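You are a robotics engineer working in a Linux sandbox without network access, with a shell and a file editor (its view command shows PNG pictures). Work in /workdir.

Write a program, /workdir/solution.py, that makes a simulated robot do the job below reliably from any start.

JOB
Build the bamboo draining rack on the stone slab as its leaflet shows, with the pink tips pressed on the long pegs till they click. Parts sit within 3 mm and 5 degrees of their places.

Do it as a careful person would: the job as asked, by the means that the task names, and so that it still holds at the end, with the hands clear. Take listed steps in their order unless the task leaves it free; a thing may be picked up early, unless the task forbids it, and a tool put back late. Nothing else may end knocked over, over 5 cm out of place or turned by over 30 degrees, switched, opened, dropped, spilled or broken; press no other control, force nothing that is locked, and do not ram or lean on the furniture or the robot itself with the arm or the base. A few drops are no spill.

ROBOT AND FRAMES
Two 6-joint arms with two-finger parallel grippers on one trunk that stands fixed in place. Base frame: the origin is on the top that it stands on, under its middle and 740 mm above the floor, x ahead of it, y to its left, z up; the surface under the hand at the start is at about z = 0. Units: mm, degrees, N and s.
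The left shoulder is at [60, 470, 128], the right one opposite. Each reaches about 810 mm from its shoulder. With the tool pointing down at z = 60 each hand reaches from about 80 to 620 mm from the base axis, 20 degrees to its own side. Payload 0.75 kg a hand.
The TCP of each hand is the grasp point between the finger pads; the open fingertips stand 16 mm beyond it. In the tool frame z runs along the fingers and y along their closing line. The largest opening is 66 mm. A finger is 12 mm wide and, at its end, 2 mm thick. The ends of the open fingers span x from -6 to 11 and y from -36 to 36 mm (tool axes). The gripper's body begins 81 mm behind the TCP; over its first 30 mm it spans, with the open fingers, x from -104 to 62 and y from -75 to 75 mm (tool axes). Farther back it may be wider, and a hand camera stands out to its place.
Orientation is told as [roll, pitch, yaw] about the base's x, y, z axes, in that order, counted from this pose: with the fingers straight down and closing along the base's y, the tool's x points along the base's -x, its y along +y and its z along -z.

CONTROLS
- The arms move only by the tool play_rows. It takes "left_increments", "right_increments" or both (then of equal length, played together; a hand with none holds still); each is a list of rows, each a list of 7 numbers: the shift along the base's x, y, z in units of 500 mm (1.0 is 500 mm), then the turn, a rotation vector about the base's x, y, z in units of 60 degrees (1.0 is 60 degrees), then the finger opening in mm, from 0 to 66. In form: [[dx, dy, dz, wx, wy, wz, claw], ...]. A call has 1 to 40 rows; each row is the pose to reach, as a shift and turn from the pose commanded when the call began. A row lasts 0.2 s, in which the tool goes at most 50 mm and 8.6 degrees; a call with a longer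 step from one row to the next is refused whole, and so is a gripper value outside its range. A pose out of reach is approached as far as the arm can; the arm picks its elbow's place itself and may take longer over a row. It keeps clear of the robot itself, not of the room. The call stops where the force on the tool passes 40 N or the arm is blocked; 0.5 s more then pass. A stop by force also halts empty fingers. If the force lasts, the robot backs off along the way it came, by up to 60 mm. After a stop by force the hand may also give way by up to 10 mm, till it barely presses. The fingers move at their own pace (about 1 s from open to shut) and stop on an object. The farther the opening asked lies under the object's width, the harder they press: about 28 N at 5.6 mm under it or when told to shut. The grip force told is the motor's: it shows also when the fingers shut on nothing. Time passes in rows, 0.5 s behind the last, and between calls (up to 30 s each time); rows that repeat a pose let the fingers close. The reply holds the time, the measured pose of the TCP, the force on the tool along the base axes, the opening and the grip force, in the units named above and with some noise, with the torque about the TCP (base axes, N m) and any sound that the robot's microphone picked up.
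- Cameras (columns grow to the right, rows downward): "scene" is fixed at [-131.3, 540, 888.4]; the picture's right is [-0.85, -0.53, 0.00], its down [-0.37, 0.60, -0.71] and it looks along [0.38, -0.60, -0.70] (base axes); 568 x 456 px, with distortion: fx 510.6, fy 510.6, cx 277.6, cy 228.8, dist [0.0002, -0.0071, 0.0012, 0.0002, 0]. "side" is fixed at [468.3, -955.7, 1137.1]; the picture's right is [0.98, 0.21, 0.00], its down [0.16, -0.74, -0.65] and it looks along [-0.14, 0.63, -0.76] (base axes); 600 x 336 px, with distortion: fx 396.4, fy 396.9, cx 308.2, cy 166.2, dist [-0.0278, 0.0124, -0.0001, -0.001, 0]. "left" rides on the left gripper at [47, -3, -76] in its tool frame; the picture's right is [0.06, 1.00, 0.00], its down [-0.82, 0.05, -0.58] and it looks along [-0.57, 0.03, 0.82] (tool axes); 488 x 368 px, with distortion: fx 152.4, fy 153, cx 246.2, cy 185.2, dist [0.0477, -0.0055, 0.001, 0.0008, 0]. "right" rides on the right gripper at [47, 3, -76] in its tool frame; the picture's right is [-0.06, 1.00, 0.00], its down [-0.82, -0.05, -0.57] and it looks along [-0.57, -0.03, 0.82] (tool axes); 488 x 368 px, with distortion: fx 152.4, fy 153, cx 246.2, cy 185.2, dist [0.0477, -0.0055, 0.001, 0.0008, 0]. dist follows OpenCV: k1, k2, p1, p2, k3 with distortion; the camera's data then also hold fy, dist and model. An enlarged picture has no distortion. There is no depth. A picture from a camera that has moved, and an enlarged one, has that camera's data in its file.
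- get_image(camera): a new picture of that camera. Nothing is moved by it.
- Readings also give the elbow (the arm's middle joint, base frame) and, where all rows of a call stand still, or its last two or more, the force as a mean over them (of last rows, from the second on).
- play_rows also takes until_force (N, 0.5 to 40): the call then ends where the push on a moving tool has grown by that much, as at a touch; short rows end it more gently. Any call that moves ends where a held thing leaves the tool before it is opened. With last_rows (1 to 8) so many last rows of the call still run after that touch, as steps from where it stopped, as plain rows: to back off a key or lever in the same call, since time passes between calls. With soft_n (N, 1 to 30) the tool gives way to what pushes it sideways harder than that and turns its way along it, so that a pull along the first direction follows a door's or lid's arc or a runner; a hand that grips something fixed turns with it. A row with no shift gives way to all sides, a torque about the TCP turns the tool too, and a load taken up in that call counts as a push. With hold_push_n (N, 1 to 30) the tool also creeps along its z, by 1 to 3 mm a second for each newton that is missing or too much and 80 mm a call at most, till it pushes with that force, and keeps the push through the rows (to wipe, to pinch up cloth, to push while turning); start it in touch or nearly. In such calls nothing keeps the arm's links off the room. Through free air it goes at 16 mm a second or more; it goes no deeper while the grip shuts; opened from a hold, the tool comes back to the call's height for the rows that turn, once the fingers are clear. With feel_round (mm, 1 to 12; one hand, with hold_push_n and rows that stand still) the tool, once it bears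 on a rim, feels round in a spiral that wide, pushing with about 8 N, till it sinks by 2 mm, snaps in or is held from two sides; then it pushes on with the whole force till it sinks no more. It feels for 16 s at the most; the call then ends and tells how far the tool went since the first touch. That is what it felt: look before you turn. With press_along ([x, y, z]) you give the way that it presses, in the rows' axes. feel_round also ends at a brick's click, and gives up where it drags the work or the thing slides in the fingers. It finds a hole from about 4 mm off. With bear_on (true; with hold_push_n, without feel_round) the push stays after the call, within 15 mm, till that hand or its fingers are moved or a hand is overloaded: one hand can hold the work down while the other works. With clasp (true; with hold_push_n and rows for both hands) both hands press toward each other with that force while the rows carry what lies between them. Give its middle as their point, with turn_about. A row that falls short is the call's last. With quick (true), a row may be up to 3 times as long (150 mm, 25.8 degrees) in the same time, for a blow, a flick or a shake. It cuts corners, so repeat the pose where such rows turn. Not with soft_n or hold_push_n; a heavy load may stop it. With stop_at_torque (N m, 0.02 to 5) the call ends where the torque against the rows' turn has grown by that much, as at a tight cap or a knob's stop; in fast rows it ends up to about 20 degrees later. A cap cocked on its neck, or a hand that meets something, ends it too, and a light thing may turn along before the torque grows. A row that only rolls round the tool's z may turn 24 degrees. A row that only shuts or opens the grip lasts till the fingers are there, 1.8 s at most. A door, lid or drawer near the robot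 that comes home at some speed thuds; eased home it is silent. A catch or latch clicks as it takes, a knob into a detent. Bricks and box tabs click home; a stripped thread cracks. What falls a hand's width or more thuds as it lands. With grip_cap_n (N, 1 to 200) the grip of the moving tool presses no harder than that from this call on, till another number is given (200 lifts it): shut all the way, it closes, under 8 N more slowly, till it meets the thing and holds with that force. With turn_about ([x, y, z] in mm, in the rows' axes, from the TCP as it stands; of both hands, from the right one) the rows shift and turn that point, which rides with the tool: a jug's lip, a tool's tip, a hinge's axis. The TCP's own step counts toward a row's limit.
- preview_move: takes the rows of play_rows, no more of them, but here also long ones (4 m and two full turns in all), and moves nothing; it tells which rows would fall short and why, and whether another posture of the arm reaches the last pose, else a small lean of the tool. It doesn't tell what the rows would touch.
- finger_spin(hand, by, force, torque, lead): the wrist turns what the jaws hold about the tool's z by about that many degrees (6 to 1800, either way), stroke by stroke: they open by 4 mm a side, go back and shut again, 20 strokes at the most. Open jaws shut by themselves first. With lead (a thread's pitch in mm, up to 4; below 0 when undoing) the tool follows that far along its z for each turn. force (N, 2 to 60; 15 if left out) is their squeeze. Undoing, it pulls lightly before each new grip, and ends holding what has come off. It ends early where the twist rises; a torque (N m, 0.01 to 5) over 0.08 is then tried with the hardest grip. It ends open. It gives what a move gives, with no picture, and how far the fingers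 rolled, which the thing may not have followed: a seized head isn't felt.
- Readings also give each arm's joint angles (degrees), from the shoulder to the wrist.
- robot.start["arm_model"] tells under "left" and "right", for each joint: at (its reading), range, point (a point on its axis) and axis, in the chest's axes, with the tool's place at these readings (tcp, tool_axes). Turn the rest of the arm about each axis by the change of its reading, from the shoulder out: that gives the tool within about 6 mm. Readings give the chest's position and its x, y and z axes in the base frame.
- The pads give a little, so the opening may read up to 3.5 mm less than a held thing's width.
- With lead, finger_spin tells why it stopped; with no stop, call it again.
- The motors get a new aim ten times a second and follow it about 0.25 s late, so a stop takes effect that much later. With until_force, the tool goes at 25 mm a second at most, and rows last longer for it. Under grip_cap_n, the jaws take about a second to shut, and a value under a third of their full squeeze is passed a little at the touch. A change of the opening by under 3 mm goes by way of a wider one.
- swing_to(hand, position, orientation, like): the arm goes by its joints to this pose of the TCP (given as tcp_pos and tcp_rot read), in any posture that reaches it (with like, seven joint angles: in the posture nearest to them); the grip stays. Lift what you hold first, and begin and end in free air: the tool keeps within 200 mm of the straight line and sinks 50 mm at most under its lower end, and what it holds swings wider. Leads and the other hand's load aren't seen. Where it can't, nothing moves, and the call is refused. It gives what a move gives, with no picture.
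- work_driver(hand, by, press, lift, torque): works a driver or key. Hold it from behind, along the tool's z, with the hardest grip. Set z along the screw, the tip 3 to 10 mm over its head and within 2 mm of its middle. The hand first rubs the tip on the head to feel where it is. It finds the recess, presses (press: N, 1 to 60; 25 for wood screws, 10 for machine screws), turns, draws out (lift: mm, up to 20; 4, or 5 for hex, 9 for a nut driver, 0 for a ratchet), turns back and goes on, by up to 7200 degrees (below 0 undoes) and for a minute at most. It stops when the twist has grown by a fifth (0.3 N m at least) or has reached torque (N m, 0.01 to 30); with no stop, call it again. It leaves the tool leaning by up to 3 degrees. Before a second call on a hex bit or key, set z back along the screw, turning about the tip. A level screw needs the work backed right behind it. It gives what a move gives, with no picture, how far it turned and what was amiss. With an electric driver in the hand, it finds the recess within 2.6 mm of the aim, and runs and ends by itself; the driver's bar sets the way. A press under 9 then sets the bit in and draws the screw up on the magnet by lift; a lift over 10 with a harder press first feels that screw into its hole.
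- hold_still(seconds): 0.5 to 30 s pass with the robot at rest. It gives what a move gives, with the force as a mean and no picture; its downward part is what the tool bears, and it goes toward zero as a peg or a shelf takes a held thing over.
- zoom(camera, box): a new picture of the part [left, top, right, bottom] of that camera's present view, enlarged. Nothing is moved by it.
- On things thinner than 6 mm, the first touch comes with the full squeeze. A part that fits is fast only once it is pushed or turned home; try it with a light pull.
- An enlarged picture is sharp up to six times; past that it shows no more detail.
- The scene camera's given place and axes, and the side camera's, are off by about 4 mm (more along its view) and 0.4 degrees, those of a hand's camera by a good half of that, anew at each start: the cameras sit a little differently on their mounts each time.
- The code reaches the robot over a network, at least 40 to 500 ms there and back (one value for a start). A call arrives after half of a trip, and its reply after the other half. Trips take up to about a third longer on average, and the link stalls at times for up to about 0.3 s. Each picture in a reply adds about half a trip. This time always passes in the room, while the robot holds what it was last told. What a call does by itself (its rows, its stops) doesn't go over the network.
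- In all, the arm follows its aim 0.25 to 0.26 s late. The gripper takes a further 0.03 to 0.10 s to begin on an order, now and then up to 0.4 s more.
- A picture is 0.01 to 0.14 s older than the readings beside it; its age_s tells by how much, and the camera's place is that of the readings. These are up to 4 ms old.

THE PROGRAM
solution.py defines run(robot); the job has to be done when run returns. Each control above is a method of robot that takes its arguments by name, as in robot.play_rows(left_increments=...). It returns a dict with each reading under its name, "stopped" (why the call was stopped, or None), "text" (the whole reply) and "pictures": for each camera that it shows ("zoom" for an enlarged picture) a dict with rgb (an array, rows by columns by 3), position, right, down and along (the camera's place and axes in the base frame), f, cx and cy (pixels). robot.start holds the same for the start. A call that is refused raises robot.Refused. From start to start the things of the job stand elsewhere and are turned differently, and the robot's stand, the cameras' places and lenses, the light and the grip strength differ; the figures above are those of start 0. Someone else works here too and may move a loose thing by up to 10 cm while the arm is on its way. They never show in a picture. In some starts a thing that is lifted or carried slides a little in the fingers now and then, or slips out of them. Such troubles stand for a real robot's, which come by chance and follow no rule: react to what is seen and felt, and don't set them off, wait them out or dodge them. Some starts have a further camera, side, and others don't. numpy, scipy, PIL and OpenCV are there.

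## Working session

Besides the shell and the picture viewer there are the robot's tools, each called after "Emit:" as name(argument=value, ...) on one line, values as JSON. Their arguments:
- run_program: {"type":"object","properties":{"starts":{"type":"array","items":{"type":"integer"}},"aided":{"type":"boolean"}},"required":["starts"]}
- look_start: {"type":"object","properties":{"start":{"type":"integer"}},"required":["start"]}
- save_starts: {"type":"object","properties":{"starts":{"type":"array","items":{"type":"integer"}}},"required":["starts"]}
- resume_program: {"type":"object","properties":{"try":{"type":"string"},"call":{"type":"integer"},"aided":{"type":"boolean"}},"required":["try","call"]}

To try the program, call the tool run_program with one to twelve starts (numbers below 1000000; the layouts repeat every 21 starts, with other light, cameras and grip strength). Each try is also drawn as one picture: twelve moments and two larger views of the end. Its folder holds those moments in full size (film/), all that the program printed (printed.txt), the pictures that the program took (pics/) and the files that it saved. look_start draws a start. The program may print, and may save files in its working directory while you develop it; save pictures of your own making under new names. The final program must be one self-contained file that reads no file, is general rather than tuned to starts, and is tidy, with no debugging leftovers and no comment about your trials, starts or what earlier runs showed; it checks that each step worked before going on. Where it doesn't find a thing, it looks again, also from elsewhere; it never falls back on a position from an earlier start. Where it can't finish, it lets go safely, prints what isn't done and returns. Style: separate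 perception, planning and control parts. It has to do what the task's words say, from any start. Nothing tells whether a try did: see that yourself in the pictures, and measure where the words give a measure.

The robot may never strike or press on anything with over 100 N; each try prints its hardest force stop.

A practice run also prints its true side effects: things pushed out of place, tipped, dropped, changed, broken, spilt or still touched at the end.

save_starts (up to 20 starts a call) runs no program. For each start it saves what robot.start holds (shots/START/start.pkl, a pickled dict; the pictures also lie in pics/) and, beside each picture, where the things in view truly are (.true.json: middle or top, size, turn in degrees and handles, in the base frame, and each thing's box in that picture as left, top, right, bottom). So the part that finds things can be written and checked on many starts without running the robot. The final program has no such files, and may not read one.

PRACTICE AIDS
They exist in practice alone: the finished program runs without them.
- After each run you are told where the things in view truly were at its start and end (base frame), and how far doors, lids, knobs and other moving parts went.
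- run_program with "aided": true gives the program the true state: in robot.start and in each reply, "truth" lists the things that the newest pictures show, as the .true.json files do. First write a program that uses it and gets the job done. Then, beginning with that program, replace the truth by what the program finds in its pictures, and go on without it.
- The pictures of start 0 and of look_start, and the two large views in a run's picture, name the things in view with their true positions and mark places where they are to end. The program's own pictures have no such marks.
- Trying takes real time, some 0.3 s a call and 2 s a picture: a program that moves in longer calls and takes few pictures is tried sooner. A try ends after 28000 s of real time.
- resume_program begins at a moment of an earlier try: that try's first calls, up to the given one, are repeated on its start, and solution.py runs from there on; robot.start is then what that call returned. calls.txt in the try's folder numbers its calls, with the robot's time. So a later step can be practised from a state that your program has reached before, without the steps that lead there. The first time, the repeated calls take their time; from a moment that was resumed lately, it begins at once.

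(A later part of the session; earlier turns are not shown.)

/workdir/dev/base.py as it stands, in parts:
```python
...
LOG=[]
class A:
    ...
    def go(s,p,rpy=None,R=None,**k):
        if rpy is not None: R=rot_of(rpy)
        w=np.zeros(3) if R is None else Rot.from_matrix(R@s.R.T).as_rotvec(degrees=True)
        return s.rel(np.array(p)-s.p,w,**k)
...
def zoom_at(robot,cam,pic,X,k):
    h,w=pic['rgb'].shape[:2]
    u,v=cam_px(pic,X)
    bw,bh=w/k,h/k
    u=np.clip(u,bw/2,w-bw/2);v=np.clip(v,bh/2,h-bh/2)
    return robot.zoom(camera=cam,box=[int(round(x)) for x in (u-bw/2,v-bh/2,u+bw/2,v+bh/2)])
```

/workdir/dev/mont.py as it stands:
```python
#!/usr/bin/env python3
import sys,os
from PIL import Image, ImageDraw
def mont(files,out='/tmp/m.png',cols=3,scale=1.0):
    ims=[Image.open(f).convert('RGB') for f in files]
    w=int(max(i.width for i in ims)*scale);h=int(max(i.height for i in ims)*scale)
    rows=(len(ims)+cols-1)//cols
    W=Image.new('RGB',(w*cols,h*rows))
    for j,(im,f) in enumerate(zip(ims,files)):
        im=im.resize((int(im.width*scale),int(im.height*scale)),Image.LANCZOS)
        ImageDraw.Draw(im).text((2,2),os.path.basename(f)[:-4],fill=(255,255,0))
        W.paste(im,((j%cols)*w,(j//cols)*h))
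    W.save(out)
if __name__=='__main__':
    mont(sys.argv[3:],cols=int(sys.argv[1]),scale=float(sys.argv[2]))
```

Emit:
run_program(starts=[0,13,16], aided=true)

```text
start 0: the program ran to its end; ended at 196 s after 231 calls; force stops 0; side effects: none; picture: runs/005_start0/film.png
truly, at the start (base frame, mm): drip slab middle [293.0, -137.0, 11.0], turned -90.0 degrees; notched rail middle [417.0, -115.0, 19.0], turned -86.0 degrees; notched rail middle [472.0, -82.0, 19.0], turned -91.0 degrees; cross bar middle [191.0, 161.0, 10.0], turned -7.0 degrees; cross bar middle [286.0, 211.0, 10.0], turned -172.0 degrees; cross bar middle [148.0, -175.0, 10.0], turned 165.0 degrees; cross bar middle [346.0, 143.0, 10.0], turned 8.0 degrees; long peg middle [208.0, -347.0, 69.0], turned -108.0 degrees; long peg middle [248.0, -359.0, 69.0], turned -108.0 degrees; long peg middle [287.0, -372.0, 69.0], turned -108.0 degrees; long peg middle [326.0, -384.0, 69.0], turned -108.0 degrees; short peg middle [195.0, -389.0, 46.0], turned -108.0 degrees; short peg middle [234.0, -401.0, 46.0], turned -108.0 degrees; short peg middle [273.0, -414.0, 46.0], turned -108.0 degrees; short peg middle [312.0, -426.0, 46.0], turned -108.0 degrees; cup plate middle [517.0, 214.0, 7.0], turned 177.0 degrees
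truly, at the end (base frame, mm): drip slab middle [293.0, -137.0, 11.0], turned -90.0 degrees; notched rail middle [417.0, -115.0, 19.0], turned -86.0 degrees; notched rail middle [472.0, -82.0, 19.0], turned -91.0 degrees; cross bar middle [191.0, 161.0, 10.0], turned -7.0 degrees; cross bar middle [286.0, 211.0, 10.0], turned -172.0 degrees; cross bar middle [148.0, -175.0, 10.0], turned 165.0 degrees; cross bar middle [346.0, 143.0, 10.0], turned 8.0 degrees; long peg middle [208.0, -347.0, 69.0], turned -108.0 degrees; long peg middle [248.0, -359.0, 69.0], turned -108.0 degrees; long peg middle [287.0, -372.0, 69.0], turned -108.0 degrees; long peg middle [326.0, -384.0, 69.0], turned -108.0 degrees; short peg middle [195.0, -389.0, 46.0], turned -108.0 degrees; short peg middle [234.0, -401.0, 46.0], turned -108.0 degrees; short peg middle [273.0, -414.0, 46.0], turned -108.0 degrees; short peg middle [312.0, -426.0, 46.0], turned -108.0 degrees; cup plate middle [517.0, 214.0, 7.0], turned 177.0 degrees
 [0.3, -0.5, 0.1] F [-1.4, -2.7, -1.1] g 66.3 0.1 None
ax2 1 t 161.0 [299.0, -140.0, 144.0] [0.2, -0.4, 0.1] F [-1.7, -2.3, -0.8] g 66.3 0.1 None
yaw 1 t 162.3 [298.9, -140.1, 144.5] [0.1, -0.4, 0.3] F [-1.8, -3.0, -0.7] g 66.3 0.0 None
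yaw 1 t 163.4 [299.0, -139.9, 144.6] [0.1, -0.4, 0.3] F [-2.2, -3.0, -0.8] g 66.3 0.1 None
yaw 1 t 164.8 [299.1, -139.7, 144.8] [0.2, -0.4, 0.9] F [-1.5, -2.2, -1.8] g 66.3 0.1 None
yaw 1 t 165.9 [299.2, -139.6, 145.0] [0.2, -0.4, 0.9] F [-1.5, -2.7, -1.6] g 66.3 0.2 None
yaw 1 t 167.2 [299.2, -139.4, 145.1] [0.2, -0.5, 1.6] F [-1.1, -1.9, -2.2] g 66.3 0.0 None
yaw 1 t 168.3 [299.4, -139.1, 145.2] [0.3, -0.5, 2.3] F [0.0, -0.4, -0.3] g 66.3 0.0 None
yaw -1 t 169.7 [299.8, -139.1, 145.4] [0.4, -0.6, 2.3] F [-0.4, -0.2, 0.4] g 66.3 0.0 None
yaw -1 t 170.8 [300.0, -138.8, 145.4] [0.5, -0.7, 2.0] F [0.5, 0.4, 0.2] g 66.3 0.1 None
yaw -1 t 172.1 [299.5, -139.5, 145.5] [0.3, -0.5, 1.7] F [-1.4, -1.9, -0.7] g 66.3 0.0 None
yaw -1 t 173.3 [299.7, -139.2, 145.6] [0.3, -0.5, 0.9] F [-1.1, -0.8, -0.4] g 66.3 0.1 None
yaw -1 t 174.6 [299.8, -138.9, 145.7] [0.4, -0.6, 0.5] F [-0.1, 0.0, 0.4] g 66.3 0.1 None
yaw -1 t 175.7 [299.8, -138.9, 145.7] [0.4, -0.6, 0.5] F [0.0, -0.3, -0.1] g 66.3 0.0 None
yaw -1 t 177.1 [299.5, -139.2, 145.8] [0.3, -0.5, -0.1] F [-1.3, -1.8, -0.9] g 66.3 0.1 None
yaw -1 t 178.2 [299.6, -139.0, 145.9] [0.4, -0.5, -0.6] F [0.1, -1.0, -0.1] g 66.3 0.1 None
yaw -1 t 179.5 [299.8, -138.7, 145.9] [0.4, -0.6, -0.9] F [1.2, 0.2, 0.2] g 66.3 0.1 None
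yaw -1 t 180.6 [299.5, -138.5, 145.9] [0.4, -0.6, -1.3] F [-0.5, 0.9, 0.2] g 66.3 0.1 None
yaw 1 t 182.0 [299.8, -138.2, 145.9] [0.5, -0.6, -1.3] F [0.7, 0.2, 0.3] g 66.3 0.0 None
yaw 1 t 183.1 [299.3, -138.7, 146.0] [0.3, -0.5, -1.1] F [-0.1, -0.8, -0.5] g 66.3 0.0 None
yaw 1 t 184.4 [299.5, -138.4, 146.1] [0.4, -0.6, -0.9] F [-0.4, -0.4, 0.1] g 66.3 0.1 None
yaw 1 t 185.5 [299.7, -138.1, 146.1] [0.5, -0.6, -0.1] F [0.1, -0.7, 0.2] g 66.3 0.0 None
yaw 1 t 186.9 [299.5, -138.2, 146.1] [0.5, -0.6, 0.2] F [-0.3, -0.7, -0.2] g 66.3 0.1 None
yaw 1 t 187.9 [299.4, -138.3, 146.2] [0.4, -0.5, 0.5] F [-0.4, -0.6, 0.2] g 66.3 0.0 None
grip t 189.7 [299.4, -138.2, 146.2] [0.4, -0.5, 0.5] F [0.0, -0.5, -0.2] g 66.3 0.0 None
grip t 191.9 [299.9, -137.6, 146.2] [0.6, -0.7, 0.7] F [0.8, 0.3, 1.2] g 30.2 0.0 None
grip t 193.9 [299.8, -137.7, 146.2] [0.6, -0.6, 0.7] F [-0.1, -0.1, 0.4] g 12.0 0.0 None
grip t 195.8 [299.7, -137.9, 146.2] [0.6, -0.6, 0.7] F [-1.3, -0.1, -1.5] g 0.0 22.5 None

start 13: the program ran to its end; ended at 211 s after 231 calls; force stops 0; side effects: none; picture: runs/005_start13/film.png
truly, at the start (base frame, mm): drip slab middle [310.0, -129.0, 11.0], turned -90.0 degrees; notched rail middle [430.0, -143.0, 19.0], turned -92.0 degrees; notched rail middle [494.0, -153.0, 19.0], turned -89.0 degrees; cross bar middle [137.0, 213.0, 10.0], turned -155.0 degrees; cross bar middle [259.0, 164.0, 10.0], turned 22.0 degrees; cross bar middle [104.0, 12.0, 10.0], turned -163.0 degrees; cross bar middle [401.0, 140.0, 10.0], turned 13.0 degrees; long peg middle [185.0, -324.0, 69.0], turned -104.0 degrees; long peg middle [224.0, -333.0, 69.0], turned -104.0 degrees; long peg middle [264.0, -343.0, 69.0], turned -104.0 degrees; long peg middle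 [304.0, -353.0, 69.0], turned -104.0 degrees; short peg middle [174.0, -367.0, 46.0], turned -104.0 degrees; short peg middle [214.0, -376.0, 46.0], turned -104.0 degrees; short peg middle [254.0, -386.0, 46.0], turned -104.0 degrees; short peg middle [294.0, -395.0, 46.0], turned -104.0 degrees; cup plate middle [522.0, 166.0, 7.0], turned -82.0 degrees
truly, at the end (base frame, mm): drip slab middle [310.0, -129.0, 11.0], turned -90.0 degrees; notched rail middle [430.0, -143.0, 19.0], turned -92.0 degrees; notched rail middle [494.0, -153.0, 19.0], turned -89.0 degrees; cross bar middle [137.0, 213.0, 10.0], turned -155.0 degrees; cross bar middle [259.0, 164.0, 10.0], turned 22.0 degrees; cross bar middle [104.0, 12.0, 10.0], turned -163.0 degrees; cross bar middle [401.0, 140.0, 10.0], turned 13.0 degrees; long peg middle [185.0, -324.0, 69.0], turned -104.0 degrees; long peg middle [224.0, -333.0, 69.0], turned -104.0 degrees; long peg middle [264.0, -343.0, 69.0], turned -104.0 degrees; long peg middle [304.0, -353.0, 69.0], turned -104.0 degrees; short peg middle [174.0, -367.0, 46.0], turned -104.0 degrees; short peg middle [214.0, -376.0, 46.0], turned -104.0 degrees; short peg middle [294.0, -395.0, 46.0], turned -104.0 degrees; cup plate middle [522.0, 166.0, 7.0], turned -82.0 degrees; chopstick cup middle [454.0, -362.0, 53.0], turned 16.0 degrees
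0.6, -0.4] F [-1.9, -1.4, -0.7] g 66.1 0.1 None
ax2 1 t 173.3 [298.3, -140.1, 144.3] [0.3, -0.5, -0.4] F [-0.5, -0.4, -0.5] g 66.1 0.1 None
yaw 1 t 174.8 [298.4, -139.8, 144.4] [0.3, -0.5, -0.1] F [-0.4, 0.3, -0.7] g 66.1 0.0 None
yaw 1 t 176.0 [298.5, -139.7, 144.6] [0.4, -0.5, 0.0] F [-1.0, -1.2, -1.2] g 66.1 0.1 None
yaw 1 t 177.5 [298.5, -139.5, 144.8] [0.4, -0.5, 0.8] F [0.6, -1.6, -0.7] g 66.1 0.1 None
yaw 1 t 178.7 [298.6, -139.6, 145.1] [0.4, -0.5, 1.1] F [-0.7, 0.0, -0.8] g 66.1 0.1 None
yaw 1 t 180.2 [298.6, -139.4, 145.3] [0.4, -0.6, 1.4] F [0.4, -0.6, -0.6] g 66.1 0.0 None
yaw 1 t 181.3 [298.7, -139.4, 145.4] [0.5, -0.6, 1.6] F [0.3, 0.2, -1.4] g 66.1 0.1 None
yaw -1 t 182.8 [298.8, -139.3, 145.6] [0.5, -0.6, 1.6] F [-1.1, -0.3, -0.3] g 66.1 0.0 None
yaw -1 t 183.9 [298.7, -139.8, 145.7] [0.3, -0.6, 1.6] F [-1.3, -2.0, -0.7] g 66.1 0.0 None
yaw -1 t 185.4 [299.0, -139.4, 145.9] [0.4, -0.7, 1.4] F [-1.2, 0.0, -0.4] g 66.1 0.0 None
yaw -1 t 186.6 [298.2, -139.3, 146.0] [0.5, -0.4, 0.9] F [-1.7, -1.6, -0.6] g 66.1 0.0 None
yaw -1 t 188.2 [298.5, -139.0, 146.2] [0.5, -0.5, 0.5] F [-0.6, -1.4, -0.2] g 66.1 0.1 None
yaw -1 t 189.3 [298.8, -139.0, 146.4] [0.5, -0.6, 0.1] F [0.9, 0.5, -0.8] g 66.1 0.1 None
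yaw -1 t 190.8 [299.2, -139.2, 146.4] [0.5, -0.7, -0.4] F [-0.7, -2.0, -0.5] g 66.1 0.0 None
yaw -1 t 192.0 [299.2, -138.7, 146.4] [0.6, -0.7, -0.8] F [1.1, -0.2, 0.4] g 66.1 0.1 None
yaw -1 t 193.5 [299.3, -138.7, 146.5] [0.6, -0.7, -0.8] F [0.5, 0.9, -0.1] g 66.1 0.0 None
yaw -1 t 194.6 [298.4, -139.4, 146.6] [0.4, -0.5, -1.4] F [-1.3, -1.4, -0.8] g 66.1 0.1 None
yaw 1 t 196.1 [298.6, -139.4, 146.7] [0.4, -0.5, -1.4] F [-1.7, -2.1, -0.9] g 66.1 0.1 None
yaw 1 t 197.2 [299.2, -138.3, 146.4] [0.7, -0.8, -1.1] F [0.8, 1.7, -0.3] g 66.1 0.0 None
yaw 1 t 198.7 [298.4, -139.0, 146.9] [0.5, -0.5, -0.8] F [-1.0, -1.6, -1.4] g 66.1 0.0 None
yaw 1 t 199.8 [298.7, -139.0, 146.9] [0.5, -0.6, -0.7] F [-1.8, -1.4, -0.6] g 66.1 0.2 None
yaw 1 t 201.3 [298.9, -139.0, 147.1] [0.5, -0.7, -0.2] F [-1.7, -1.5, 0.0] g 66.1 0.0 None
yaw 1 t 202.4 [298.9, -138.9, 147.2] [0.5, -0.7, -0.2] F [0.2, -1.3, -1.5] g 66.1 0.1 None
grip t 204.3 [299.0, -138.7, 147.2] [0.5, -0.7, -0.2] F [-0.1, -1.7, -1.3] g 66.1 0.0 None
grip t 206.6 [299.5, -137.3, 147.2] [0.8, -0.8, 0.3] F [1.2, 1.5, 1.5] g 29.9 0.1 None
grip t 208.7 [299.2, -137.3, 147.1] [0.9, -0.7, 0.7] F [0.5, 0.2, -0.5] g 12.0 0.1 None
grip t 210.8 [298.9, -137.5, 147.1] [0.9, -0.6, 0.6] F [-0.5, 0.9, 0.4] g 0.0 25.3 None

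start 16: the program ran to its end; ended at 238 s after 231 calls; force stops 0; side effects: none; picture: runs/005_start16/film.png
truly, at the start (base frame, mm): drip slab middle [300.0, -135.0, 11.0], turned -90.0 degrees; notched rail middle [425.0, -126.0, 19.0], turned -93.0 degrees; notched rail middle [491.0, -142.0, 19.0], turned -94.0 degrees; cross bar middle [255.0, 174.0, 10.0], turned 8.0 degrees; cross bar middle [126.0, 44.0, 10.0], turned -136.0 degrees; cross bar middle [305.0, 120.0, 10.0], turned 2.0 degrees; cross bar middle [374.0, 141.0, 10.0], turned -5.0 degrees; long peg middle [250.0, -374.0, 69.0], turned -105.0 degrees; long peg middle [289.0, -384.0, 69.0], turned -105.0 degrees; long peg middle [329.0, -394.0, 69.0], turned -105.0 degrees; long peg middle [369.0, -405.0, 69.0], turned -105.0 degrees; short peg middle [239.0, -416.0, 46.0], turned -105.0 degrees; short peg middle [278.0, -427.0, 46.0], turned -105.0 degrees; short peg middle [318.0, -437.0, 46.0], turned -105.0 degrees; short peg middle [358.0, -447.0, 46.0], turned -105.0 degrees; cup plate middle [516.0, 189.0, 7.0], turned -157.0 degrees
truly, at the end (base frame, mm): drip slab middle [273.0, -185.0, 11.0], turned -88.0 degrees; notched rail middle [425.0, -126.0, 19.0], turned -93.0 degrees; notched rail middle [491.0, -142.0, 19.0], turned -94.0 degrees; cross bar middle [255.0, 174.0, 10.0], turned 8.0 degrees; cross bar middle [126.0, 44.0, 10.0], turned -136.0 degrees; cross bar middle [305.0, 120.0, 10.0], turned 2.0 degrees; cross bar middle [374.0, 141.0, 10.0], turned -5.0 degrees; long peg middle [250.0, -374.0, 69.0], turned -105.0 degrees; long peg middle [289.0, -384.0, 69.0], turned -105.0 degrees; long peg middle [329.0, -394.0, 69.0], turned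 -105.0 degrees; long peg middle [369.0, -405.0, 69.0], turned -105.0 degrees; short peg middle [239.0, -416.0, 46.0], turned -105.0 degrees; short peg middle [278.0, -427.0, 46.0], turned -105.0 degrees; short peg middle [318.0, -437.0, 46.0], turned -105.0 degrees; short peg middle [358.0, -447.0, 46.0], turned -105.0 degrees; cup plate middle [516.0, 189.0, 7.0], turned -157.0 degrees
[0.5, -0.3, 0.1] F [-0.4, -1.6, -1.2] g 65.8 0.1 None
ax2 1 t 195.3 [299.8, -139.7, 146.7] [0.5, -0.3, 0.1] F [-0.6, -1.5, -1.2] g 65.8 0.0 None
yaw 1 t 197.1 [299.8, -139.6, 146.9] [0.5, -0.4, 0.1] F [-0.3, -1.3, -1.0] g 65.8 0.0 None
yaw 1 t 198.3 [299.6, -139.6, 147.3] [0.5, -0.3, 0.2] F [-1.9, -1.4, -2.0] g 65.8 0.2 None
yaw 1 t 200.1 [299.7, -139.4, 147.6] [0.5, -0.4, 0.9] F [-1.7, -0.7, -1.5] g 65.8 0.0 None
yaw 1 t 201.3 [299.8, -139.3, 147.8] [0.6, -0.4, 1.1] F [-1.5, -1.4, -0.7] g 65.8 0.0 None
yaw 1 t 203.1 [300.2, -138.9, 147.9] [0.6, -0.5, 1.3] F [0.0, 0.1, 0.1] g 65.8 0.0 None
yaw 1 t 204.3 [300.3, -138.7, 147.9] [0.7, -0.5, 2.0] F [0.0, -0.3, -0.2] g 65.8 0.0 None
yaw -1 t 206.1 [299.7, -139.2, 149.2] [0.5, -0.3, 2.0] F [-1.6, -1.8, -0.4] g 65.8 0.1 None
yaw -1 t 207.3 [300.4, -138.7, 149.1] [0.6, -0.4, 1.8] F [-0.2, -0.1, -0.4] g 65.8 0.1 None
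yaw -1 t 209.1 [300.5, -138.5, 149.2] [0.7, -0.5, 1.6] F [-0.7, 1.3, 0.6] g 65.8 0.1 None
yaw -1 t 210.3 [300.5, -138.3, 149.2] [0.8, -0.6, 0.9] F [1.0, 1.6, -0.6] g 65.8 0.1 None
yaw -1 t 212.1 [300.1, -138.8, 149.2] [0.6, -0.4, 0.8] F [-0.7, -1.8, -1.5] g 65.8 0.0 None
yaw -1 t 213.3 [300.2, -138.6, 149.3] [0.7, -0.4, -0.1] F [0.0, -0.7, -1.3] g 65.8 0.1 None
yaw -1 t 215.0 [300.2, -138.5, 149.4] [0.7, -0.4, -0.1] F [0.0, 0.1, -0.7] g 65.8 0.1 None
yaw -1 t 216.3 [300.7, -137.6, 149.4] [0.9, -0.6, -0.3] F [1.1, 0.0, 1.1] g 65.8 0.1 None
yaw -1 t 218.0 [300.6, -137.7, 149.4] [0.9, -0.6, -0.8] F [0.5, 0.0, 0.2] g 65.8 0.1 None
yaw -1 t 219.3 [300.7, -139.0, 149.4] [0.6, -0.6, -1.6] F [-1.7, -1.9, -1.7] g 65.8 0.0 None
yaw 1 t 221.0 [301.0, -138.6, 149.5] [0.7, -0.6, -1.3] F [0.0, -1.5, -0.5] g 65.8 0.1 None
yaw 1 t 222.3 [300.9, -138.7, 149.6] [0.7, -0.6, -1.3] F [-1.2, -0.4, -0.4] g 65.8 0.0 None
yaw 1 t 224.0 [301.1, -138.1, 149.7] [0.8, -0.6, -0.9] F [1.0, 1.1, 0.5] g 65.8 0.1 None
yaw 1 t 225.2 [300.7, -138.2, 149.7] [0.8, -0.5, -0.5] F [-0.9, -0.3, -0.4] g 65.8 0.2 None
yaw 1 t 226.9 [300.2, -138.3, 149.6] [0.7, -0.4, 0.2] F [-1.5, -1.3, -0.8] g 65.8 0.0 None
yaw 1 t 228.2 [300.7, -137.5, 149.6] [0.9, -0.6, 0.4] F [0.4, 0.1, -0.1] g 65.8 0.1 None
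grip t 230.3 [300.7, -137.5, 149.5] [0.9, -0.6, 0.5] F [-0.4, 0.9, 0.8] g 65.8 0.1 None
grip t 232.9 [300.5, -137.6, 149.5] [0.9, -0.5, 0.7] F [-1.3, -0.2, -0.7] g 29.7 0.0 None
grip t 235.3 [300.3, -137.7, 149.6] [0.9, -0.4, 0.7] F [-1.1, -0.5, 0.4] g 11.7 0.1 None
grip t 237.6 [300.0, -137.9, 149.7] [0.8, -0.4, 0.7] F [-0.7, -1.5, -0.6] g 0.1 26.3 None
```

```bash
cd /workdir; ls runs; cat runs/005_start0/printed.txt | sed 's/None//; s/ g 66.. 0..//'
```

```text
002_start0
003_start0
004_start12
004_start13
004_start17
005_start0
005_start13
005_start16
 t 3.8 [302.8, -140.4, 201.8] [0.1, -0.5, -0.1] F [0.1, -1.0, -0.4] 
 t 6.8 [298.5, -138.7, 200.6] [0.8, 0.3, 44.8] F [-0.3, 0.5, 1.3] 
 t 9.9 [299.4, -140.0, 199.7] [0.5, 0.0, 89.8] F [-1.8, -1.1, 0.2] 
 t 11.9 [300.8, -139.3, 122.9] [-0.2, -0.5, 90.2] F [0.3, 1.1, 1.4] 
 t 14.9 [300.3, -141.5, 118.1] [-0.4, 0.3, 45.2] F [0.0, -0.4, 1.9] 
 t 18.0 [299.0, -141.6, 117.5] [-0.7, 0.0, 0.1] F [0.6, 0.2, 0.9] 
 t 21.0 [299.3, -141.3, 117.5] [-0.4, -0.8, -45.1] F [-1.7, -2.2, -1.2] 
 t 24.1 [299.9, -140.1, 120.4] [0.4, -0.9, -90.1] F [-1.5, -3.5, -0.1] 
 t 26.5 [300.2, -19.8, 119.2] [0.4, -0.2, -90.0] F [-3.2, -5.4, -1.2] 
 t 30.8 [301.2, 21.0, 118.4] [-0.9, 1.9, -0.8] F [-2.9, -4.9, -1.5] 
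 t 33.0 [380.1, -58.3, 111.6] [-0.4, 0.6, 0.5] F [5.2, 6.3, 0.5] 
 t 35.7 [381.1, -217.1, 167.5] [0.6, -0.2, 0.4] F [3.7, 3.4, 0.6] 
 t 38.1 [240.4, -220.6, 205.7] [0.3, -0.5, 0.0] F [2.5, 2.5, 1.3] 
 t 40.8 [238.6, -62.7, 197.7] [-0.5, -0.1, -0.2] F [-0.9, -5.6, -2.4] 
 t 43.0 [257.4, -58.7, 85.2] [0.4, -0.4, -0.2] F [0.6, 1.0, 0.9] 
 t 45.4 [340.9, -161.1, 71.0] [-0.5, 0.9, 0.1] F [3.4, 3.8, -0.3] 
 t 48.1 [302.7, -139.7, 259.4] [-0.2, 0.4, 0.1] F [-1.9, -2.4, -2.4] 
 t 50.3 [299.4, -139.9, 147.5] [0.8, -0.7, 0.1] F [1.5, 1.8, 1.5] 
ax0 1 t 52.0 [299.3, -140.0, 147.2] [0.8, -0.7, 0.1] F [1.2, 1.2, 0.8] 
ax0 1 t 53.1 [299.2, -140.1, 147.1] [0.8, -0.7, 0.1] F [-0.3, -0.5, -0.6] 
ax0 1 t 54.5 [299.2, -140.1, 147.1] [0.8, -0.7, 0.1] F [-1.2, -1.1, 0.5] 
ax0 1 t 55.5 [299.3, -140.1, 147.0] [0.7, -0.7, 0.1] F [-1.8, -1.3, 0.9] 
ax0 1 t 56.9 [299.6, -140.2, 145.6] [0.6, -0.6, 0.1] F [-1.7, -2.9, -0.7] 
ax0 1 t 58.0 [300.4, -140.4, 145.4] [0.6, -0.6, 0.1] F [-2.7, -3.0, -1.1] 
ax0 1 t 59.4 [301.6, -140.9, 144.5] [0.5, -0.5, 0.1] F [-2.8, -2.8, -0.3] 
ax0 1 t 60.5 [302.8, -141.2, 144.6] [0.5, -0.5, 0.1] F [-3.0, -3.4, -1.5] 
ax0 -1 t 61.8 [303.0, -141.0, 144.6] [0.5, -0.5, 0.1] F [-3.9, -3.7, -1.5] 
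ax0 -1 t 62.9 [303.1, -140.9, 144.7] [0.5, -0.6, 0.1] F [-0.7, -0.5, -0.1] 
ax0 -1 t 64.3 [303.1, -140.9, 144.7] [0.5, -0.6, 0.1] F [0.4, -0.9, -0.5] 
ax0 -1 t 65.4 [303.1, -140.9, 144.7] [0.5, -0.6, 0.1] F [1.0, 1.3, 0.7] 
ax0 -1 t 66.8 [302.4, -140.3, 144.6] [0.5, -0.6, 0.1] F [0.9, 1.0, 0.8] 
ax0 -1 t 67.9 [302.3, -140.1, 144.5] [0.5, -0.6, 0.0] F [1.5, 2.4, 0.5] 
ax0 -1 t 69.2 [300.8, -140.2, 143.5] [0.4, -0.5, 0.1] F [2.3, 1.6, 0.2] 
ax0 -1 t 70.3 [300.3, -140.0, 143.4] [0.4, -0.5, 0.1] F [2.4, 2.7, 1.2] 
ax0 -1 t 71.7 [299.0, -140.0, 142.3] [0.3, -0.4, 0.1] F [3.0, 3.7, 0.8] 
ax0 -1 t 72.8 [297.6, -140.2, 141.2] [0.2, -0.3, 0.1] F [3.0, 4.0, -0.2] 
ax0 -1 t 74.1 [297.2, -140.0, 141.2] [0.2, -0.3, 0.1] F [3.5, 4.1, 0.8] 
ax0 -1 t 75.2 [295.9, -140.0, 140.6] [0.1, -0.3, 0.0] F [2.5, 3.6, -0.1] 
ax0 -1 t 76.6 [294.7, -139.5, 140.7] [0.1, -0.3, 0.0] F [3.1, 2.5, 0.2] 
ax0 -1 t 77.7 [294.4, -139.5, 140.7] [0.1, -0.3, 0.0] F [2.5, 3.4, 0.1] 
ax0 1 t 79.0 [294.2, -139.6, 140.7] [0.1, -0.3, 0.0] F [2.6, 3.3, -0.2] 
ax0 1 t 80.1 [294.2, -139.5, 141.0] [0.1, -0.3, 0.0] F [2.3, 2.8, -0.2] 
ax0 1 t 81.5 [294.2, -139.6, 141.1] [0.1, -0.3, 0.0] F [1.3, 1.1, -1.8] 
ax0 1 t 82.5 [294.1, -139.7, 141.2] [0.1, -0.3, 0.0] F [0.3, 0.3, -1.3] 
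ax0 1 t 83.9 [294.3, -139.7, 141.4] [0.1, -0.3, 0.1] F [0.4, 0.8, -0.2] 
ax0 1 t 85.0 [295.2, -140.2, 141.4] [0.1, -0.3, 0.1] F [-0.9, 0.1, -0.6] 
ax0 1 t 86.4 [295.8, -140.6, 141.5] [0.1, -0.3, 0.1] F [-0.9, -2.0, -1.1] 
ax0 1 t 87.5 [296.8, -141.2, 142.1] [0.2, -0.3, 0.1] F [-2.2, -2.0, -1.3] 
ax1 1 t 88.8 [297.5, -140.6, 143.2] [0.3, -0.4, 0.1] F [-2.0, -2.7, -1.4] 
ax1 1 t 89.9 [297.6, -140.5, 143.4] [0.3, -0.5, 0.1] F [-1.0, -3.0, -0.9] 
ax1 1 t 91.2 [298.3, -139.1, 144.4] [0.4, -0.6, 0.1] F [-2.4, -3.0, -1.2] 
ax1 1 t 92.3 [298.6, -138.7, 144.3] [0.4, -0.6, 0.1] F [-2.1, -2.9, -1.2] 
ax1 1 t 93.7 [299.0, -138.1, 144.2] [0.5, -0.6, 0.1] F [-3.6, -3.8, -0.6] 
ax1 1 t 94.8 [299.7, -136.7, 144.6] [0.5, -0.6, 0.1] F [-1.3, -3.2, -2.6] 
ax1 1 t 96.2 [299.4, -136.1, 144.6] [0.5, -0.6, 0.1] F [-2.1, -3.6, -1.5] 
ax1 1 t 97.2 [299.5, -135.2, 144.4] [0.5, -0.6, 0.1] F [-2.1, -4.6, -1.1] 
ax1 -1 t 98.6 [299.6, -135.0, 144.6] [0.5, -0.6, 0.1] F [-1.9, -2.4, -1.3] 
ax1 -1 t 99.7 [299.6, -134.9, 144.7] [0.5, -0.6, 0.1] F [-0.7, -1.3, 0.0] 
ax1 -1 t 101.1 [299.7, -134.9, 144.7] [0.5, -0.6, 0.1] F [0.5, 1.4, 0.1] 
ax1 -1 t 102.2 [299.7, -134.9, 144.6] [0.5, -0.6, 0.1] F [0.5, 0.3, 0.3] 
ax1 -1 t 103.6 [299.6, -135.0, 144.6] [0.5, -0.6, 0.1] F [1.1, 1.9, -0.5] 
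ax1 -1 t 104.7 [299.4, -135.5, 143.8] [0.4, -0.6, 0.1] F [1.6, 3.0, 1.4] 
ax1 -1 t 106.0 [299.9, -136.8, 143.3] [0.3, -0.5, 0.1] F [2.4, 3.5, 0.9] 
ax1 -1 t 107.1 [299.3, -137.6, 142.0] [0.2, -0.4, 0.1] F [1.2, 3.7, 0.7] 
ax1 -1 t 108.5 [299.2, -138.0, 141.7] [0.1, -0.4, 0.1] F [2.5, 4.0, 0.0] 
ax1 -1 t 109.5 [299.4, -139.4, 141.2] [0.1, -0.3, 0.1] F [2.5, 4.3, 1.0] 
ax1 -1 t 110.9 [299.1, -139.9, 141.4] [0.2, -0.4, 0.1] F [1.3, 4.0, 1.2] 
ax1 -1 t 112.0 [299.6, -141.3, 140.7] [0.1, -0.3, 0.1] F [2.6, 4.5, 0.3] 
ax1 -1 t 113.4 [299.5, -141.8, 141.2] [0.1, -0.3, 0.1] F [2.6, 3.0, 0.1] 
ax1 -1 t 114.5 [299.0, -143.9, 140.8] [0.1, -0.3, 0.1] F [3.2, 4.4, -0.6] 
ax1 1 t 115.8 [299.0, -144.0, 140.8] [0.1, -0.3, 0.1] F [1.4, 2.5, -0.3] 
ax1 1 t 116.9 [298.9, -144.3, 140.9] [0.1, -0.3, 0.1] F [-0.1, 0.6, -1.5] 
ax1 1 t 118.3 [298.9, -144.3, 141.1] [0.1, -0.3, 0.1] F [0.6, 0.5, -0.7] 
ax1 1 t 119.4 [298.9, -144.2, 141.3] [0.1, -0.3, 0.1] F [-0.9, -0.7, -1.3] 
ax1 1 t 120.7 [299.2, -144.0, 141.7] [0.1, -0.3, 0.1] F [-1.6, -1.7, -1.5] 
ax1 1 t 121.8 [298.9, -143.5, 142.2] [0.1, -0.4, 0.1] F [-1.4, -2.2, -0.9] 
ax1 1 t 123.2 [299.2, -142.6, 143.4] [0.3, -0.5, 0.1] F [-2.2, -2.8, -1.8] 
ax1 1 t 124.3 [299.5, -141.4, 144.3] [0.4, -0.6, 0.1] F [-2.8, -3.1, -1.4] 
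ax2 1 t 125.7 [299.4, -141.3, 144.7] [0.4, -0.5, 0.1] F [-3.1, -3.2, -1.6] 
ax2 1 t 126.7 [299.3, -141.0, 145.7] [0.3, -0.5, 0.1] F [-2.5, -3.4, -1.9] 
ax2 1 t 128.1 [299.6, -140.8, 146.7] [0.3, -0.5, 0.1] F [-2.5, -3.2, -1.4] 
ax2 1 t 129.2 [299.6, -140.6, 147.6] [0.3, -0.5, 0.1] F [-2.2, -3.4, -0.7] 
ax2 1 t 130.5 [299.6, -140.4, 148.6] [0.3, -0.5, 0.1] F [-1.7, -4.0, -0.5] 
ax2 1 t 131.6 [299.7, -140.4, 148.9] [0.3, -0.5, 0.1] F [-2.3, -2.8, -1.4] 
ax2 1 t 132.9 [299.8, -140.5, 150.0] [0.2, -0.4, 0.1] F [-2.9, -3.1, -1.4] 
ax2 1 t 134.0 [299.8, -140.4, 150.8] [0.2, -0.4, 0.1] F [-1.5, -3.1, -1.7] 
ax2 -1 t 135.4 [299.9, -140.1, 151.0] [0.2, -0.4, 0.1] F [-0.5, -1.3, 0.3] 
ax2 -1 t 136.5 [300.2, -139.5, 151.1] [0.4, -0.5, 0.1] F [0.4, 1.3, 0.7] 
ax2 -1 t 137.8 [300.7, -139.0, 151.2] [0.5, -0.6, 0.1] F [-0.2, -0.2, 1.0] 
ax2 -1 t 138.9 [301.0, -138.5, 151.1] [0.7, -0.7, 0.1] F [0.8, 0.5, 0.3] 
ax2 -1 t 140.3 [301.0, -137.7, 150.8] [0.8, -0.9, 0.1] F [-0.1, 0.9, 1.0] 
ax2 -1 t 141.3 [301.3, -137.3, 150.7] [1.0, -1.0, 0.1] F [2.1, 0.6, 1.5] 
ax2 -1 t 142.8 [301.2, -137.6, 149.5] [1.0, -1.0, 0.1] F [0.8, 0.4, 2.1] 
ax2 -1 t 143.8 [301.4, -137.2, 149.3] [1.1, -1.0, 0.1] F [0.9, 0.3, 0.8] 
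ax2 -1 t 145.2 [301.4, -137.5, 148.3] [1.0, -1.0, 0.1] F [1.4, 1.5, 1.8] 
ax2 -1 t 146.3 [301.1, -137.4, 147.5] [1.0, -1.0, 0.1] F [0.4, -0.5, 1.2] 
ax2 -1 t 147.7 [301.0, -137.8, 146.2] [1.0, -1.0, 0.1] F [0.6, 1.3, 2.5] 
ax2 -1 t 148.8 [301.1, -137.6, 145.9] [1.0, -1.0, 0.1] F [-0.1, -0.3, 1.0] 
ax2 -1 t 150.2 [301.3, -137.0, 145.1] [1.1, -1.1, 0.1] F [0.3, 1.5, 1.2] 
ax2 -1 t 151.2 [301.2, -137.3, 143.9] [1.1, -1.0, 0.1] F [-0.3, 0.1, 1.1] 
ax2 1 t 152.6 [301.1, -137.4, 143.5] [1.0, -1.0, 0.1] F [-1.1, 0.0, 0.5] 
ax2 1 t 153.7 [300.6, -137.5, 143.2] [0.9, -0.9, 0.1] F [0.3, 0.6, 1.1] 
ax2 1 t 155.0 [300.3, -137.9, 143.1] [0.8, -0.8, 0.1] F [-0.3, -0.7, 0.0] 
ax2 1 t 156.1 [300.0, -138.8, 142.9] [0.6, -0.7, 0.1] F [-1.0, -1.0, -0.7] 
ax2 1 t 157.4 [299.8, -139.1, 142.9] [0.5, -0.6, 0.1] F [-0.5, -0.3, 0.0] 
ax2 1 t 158.5 [299.3, -139.6, 143.1] [0.4, -0.5, 0.1] F [-1.4, -2.1, -0.2] 
ax2 1 t 159.9 [299.0, -139.9, 143.3] [0.3, -0.5, 0.1] F [-1.4, -2.7, -1.1] 
ax2 1 t 161.0 [299.0, -140.0, 144.0] [0.2, -0.4, 0.1] F [-1.7, -2.3, -0.8] 
yaw 1 t 162.3 [298.9, -140.1, 144.5] [0.1, -0.4, 0.3] F [-1.8, -3.0, -0.7] 
yaw 1 t 163.4 [299.0, -139.9, 144.6] [0.1, -0.4, 0.3] F [-2.2, -3.0, -0.8] 
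yaw 1 t 164.8 [299.1, -139.7, 144.8] [0.2, -0.4, 0.9] F [-1.5, -2.2, -1.8] 
yaw 1 t 165.9 [299.2, -139.6, 145.0] [0.2, -0.4, 0.9] F [-1.5, -2.7, -1.6] 
yaw 1 t 167.2 [299.2, -139.4, 145.1] [0.2, -0.5, 1.6] F [-1.1, -1.9, -2.2] 
yaw 1 t 168.3 [299.4, -139.1, 145.2] [0.3, -0.5, 2.3] F [0.0, -0.4, -0.3] 
yaw -1 t 169.7 [299.8, -139.1, 145.4] [0.4, -0.6, 2.3] F [-0.4, -0.2, 0.4] 
yaw -1 t 170.8 [300.0, -138.8, 145.4] [0.5, -0.7, 2.0] F [0.5, 0.4, 0.2] 
yaw -1 t 172.1 [299.5, -139.5, 145.5] [0.3, -0.5, 1.7] F [-1.4, -1.9, -0.7] 
yaw -1 t 173.3 [299.7, -139.2, 145.6] [0.3, -0.5, 0.9] F [-1.1, -0.8, -0.4] 
yaw -1 t 174.6 [299.8, -138.9, 145.7] [0.4, -0.6, 0.5] F [-0.1, 0.0, 0.4] 
yaw -1 t 175.7 [299.8, -138.9, 145.7] [0.4, -0.6, 0.5] F [0.0, -0.3, -0.1] 
yaw -1 t 177.1 [299.5, -139.2, 145.8] [0.3, -0.5, -0.1] F [-1.3, -1.8, -0.9] 
yaw -1 t 178.2 [299.6, -139.0, 145.9] [0.4, -0.5, -0.6] F [0.1, -1.0, -0.1] 
yaw -1 t 179.5 [299.8, -138.7, 145.9] [0.4, -0.6, -0.9] F [1.2, 0.2, 0.2] 
yaw -1 t 180.6 [299.5, -138.5, 145.9] [0.4, -0.6, -1.3] F [-0.5, 0.9, 0.2] 
yaw 1 t 182.0 [299.8, -138.2, 145.9] [0.5, -0.6, -1.3] F [0.7, 0.2, 0.3] 
yaw 1 t 183.1 [299.3, -138.7, 146.0] [0.3, -0.5, -1.1] F [-0.1, -0.8, -0.5] 
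yaw 1 t 184.4 [299.5, -138.4, 146.1] [0.4, -0.6, -0.9] F [-0.4, -0.4, 0.1] 
yaw 1 t 185.5 [299.7, -138.1, 146.1] [0.5, -0.6, -0.1] F [0.1, -0.7, 0.2] 
yaw 1 t 186.9 [299.5, -138.2, 146.1] [0.5, -0.6, 0.2] F [-0.3, -0.7, -0.2] 
yaw 1 t 187.9 [299.4, -138.3, 146.2] [0.4, -0.5, 0.5] F [-0.4, -0.6, 0.2] 
grip t 189.7 [299.4, -138.2, 146.2] [0.4, -0.5, 0.5] F [0.0, -0.5, -0.2] 
grip t 191.9 [299.9, -137.6, 146.2] [0.6, -0.7, 0.7] F [0.8, 0.3, 1.2] g 30.2 0.0 
grip t 193.9 [299.8, -137.7, 146.2] [0.6, -0.6, 0.7] F [-0.1, -0.1, 0.4] g 12.0 0.0 
grip t 195.8 [299.7, -137.9, 146.2] [0.6, -0.6, 0.7] F [-1.3, -0.1, -1.5] g 0.0 22.5 
```

```bash
cd /workdir
cat > dev/e4.py <<'EOF'
def run(robot):
    a=A(robot,'right')
    LOG.append(('start',{k:v for k,v in robot.start.items()}))
    a.go([330,-200,277],[0,0,0])
    a.go([330,-200,140],[0,0,0])
    for y in (0,45,90,-45,-90):
        a.go([330,-200,140],[0,0,y])
        for cam in ('scene','side'):
            r=zoom_at(robot,cam,robot.start['pictures'][cam],a.p+[0,0,90],2.2 if cam=='scene' else 5); LOG.append(('pic',cam,{x:y for x,y in a.last.items() if x!='pictures'},r['pictures']['zoom']))
    pickle.dump(LOG,open('log.pkl','wb'))
EOF
cat dev/base.py dev/e4.py > solution.py; dev/mont.py 4 0.9 $(ls runs/005_start0/pics/*zoom.png | tail -4) $(ls runs/005_start0/pics/*_right.png | sed -n '2p;5p;9p;16p'); cp /tmp/m.png /tmp/m1.png
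```

```text
(no output)
```

Emit:
run_program(starts=[12])

```text
start 12: the program ran to its end; ended at 22 s after 17 calls; force stops 0; side effects: none; picture: runs/006_start12/film.png
truly, at the start (base frame, mm): drip slab middle [303.0, -134.0, 11.0], turned -86.0 degrees; notched rail middle [430.0, -157.0, 19.0], turned -92.0 degrees; notched rail middle [477.0, -135.0, 19.0], turned -90.0 degrees; cross bar middle [154.0, 184.0, 10.0], turned -136.0 degrees; cross bar middle [272.0, 120.0, 10.0], turned -168.0 degrees; cross bar middle [140.0, -132.0, 10.0], turned 164.0 degrees; cross bar middle [344.0, 135.0, 10.0], turned -2.0 degrees; long peg middle [235.0, -355.0, 69.0], turned -95.0 degrees; long peg middle [276.0, -359.0, 69.0], turned -95.0 degrees; long peg middle [317.0, -363.0, 69.0], turned -95.0 degrees; long peg middle [358.0, -366.0, 69.0], turned -95.0 degrees; short peg middle [231.0, -399.0, 46.0], turned -95.0 degrees; short peg middle [272.0, -403.0, 46.0], turned -95.0 degrees; short peg middle [313.0, -406.0, 46.0], turned -95.0 degrees; short peg middle [354.0, -410.0, 46.0], turned -95.0 degrees; cup plate middle [458.0, 125.0, 7.0], turned 3.0 degrees
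truly, at the end (base frame, mm): drip slab middle [303.0, -134.0, 11.0], turned -86.0 degrees; notched rail middle [430.0, -157.0, 19.0], turned -92.0 degrees; notched rail middle [477.0, -135.0, 19.0], turned -90.0 degrees; cross bar middle [154.0, 184.0, 10.0], turned -136.0 degrees; cross bar middle [272.0, 120.0, 10.0], turned -168.0 degrees; cross bar middle [140.0, -132.0, 10.0], turned 164.0 degrees; cross bar middle [344.0, 135.0, 10.0], turned -2.0 degrees; long peg middle [235.0, -355.0, 69.0], turned -95.0 degrees; long peg middle [276.0, -359.0, 69.0], turned -95.0 degrees; long peg middle [317.0, -363.0, 69.0], turned -95.0 degrees; long peg middle [358.0, -366.0, 69.0], turned -95.0 degrees; short peg middle [231.0, -399.0, 46.0], turned -95.0 degrees; short peg middle [272.0, -403.0, 46.0], turned -95.0 degrees; short peg middle [313.0, -406.0, 46.0], turned -95.0 degrees; short peg middle [354.0, -410.0, 46.0], turned -95.0 degrees; cup plate middle [458.0, 125.0, 7.0], turned 3.0 degrees
```

```bash
cd /workdir; dev/mont.py 3 1 $(ls runs/006_start12/pics/*zoom.png | sed -n '1p;3p;5p;7p;9p;2p')
```

```text
(no output)
```

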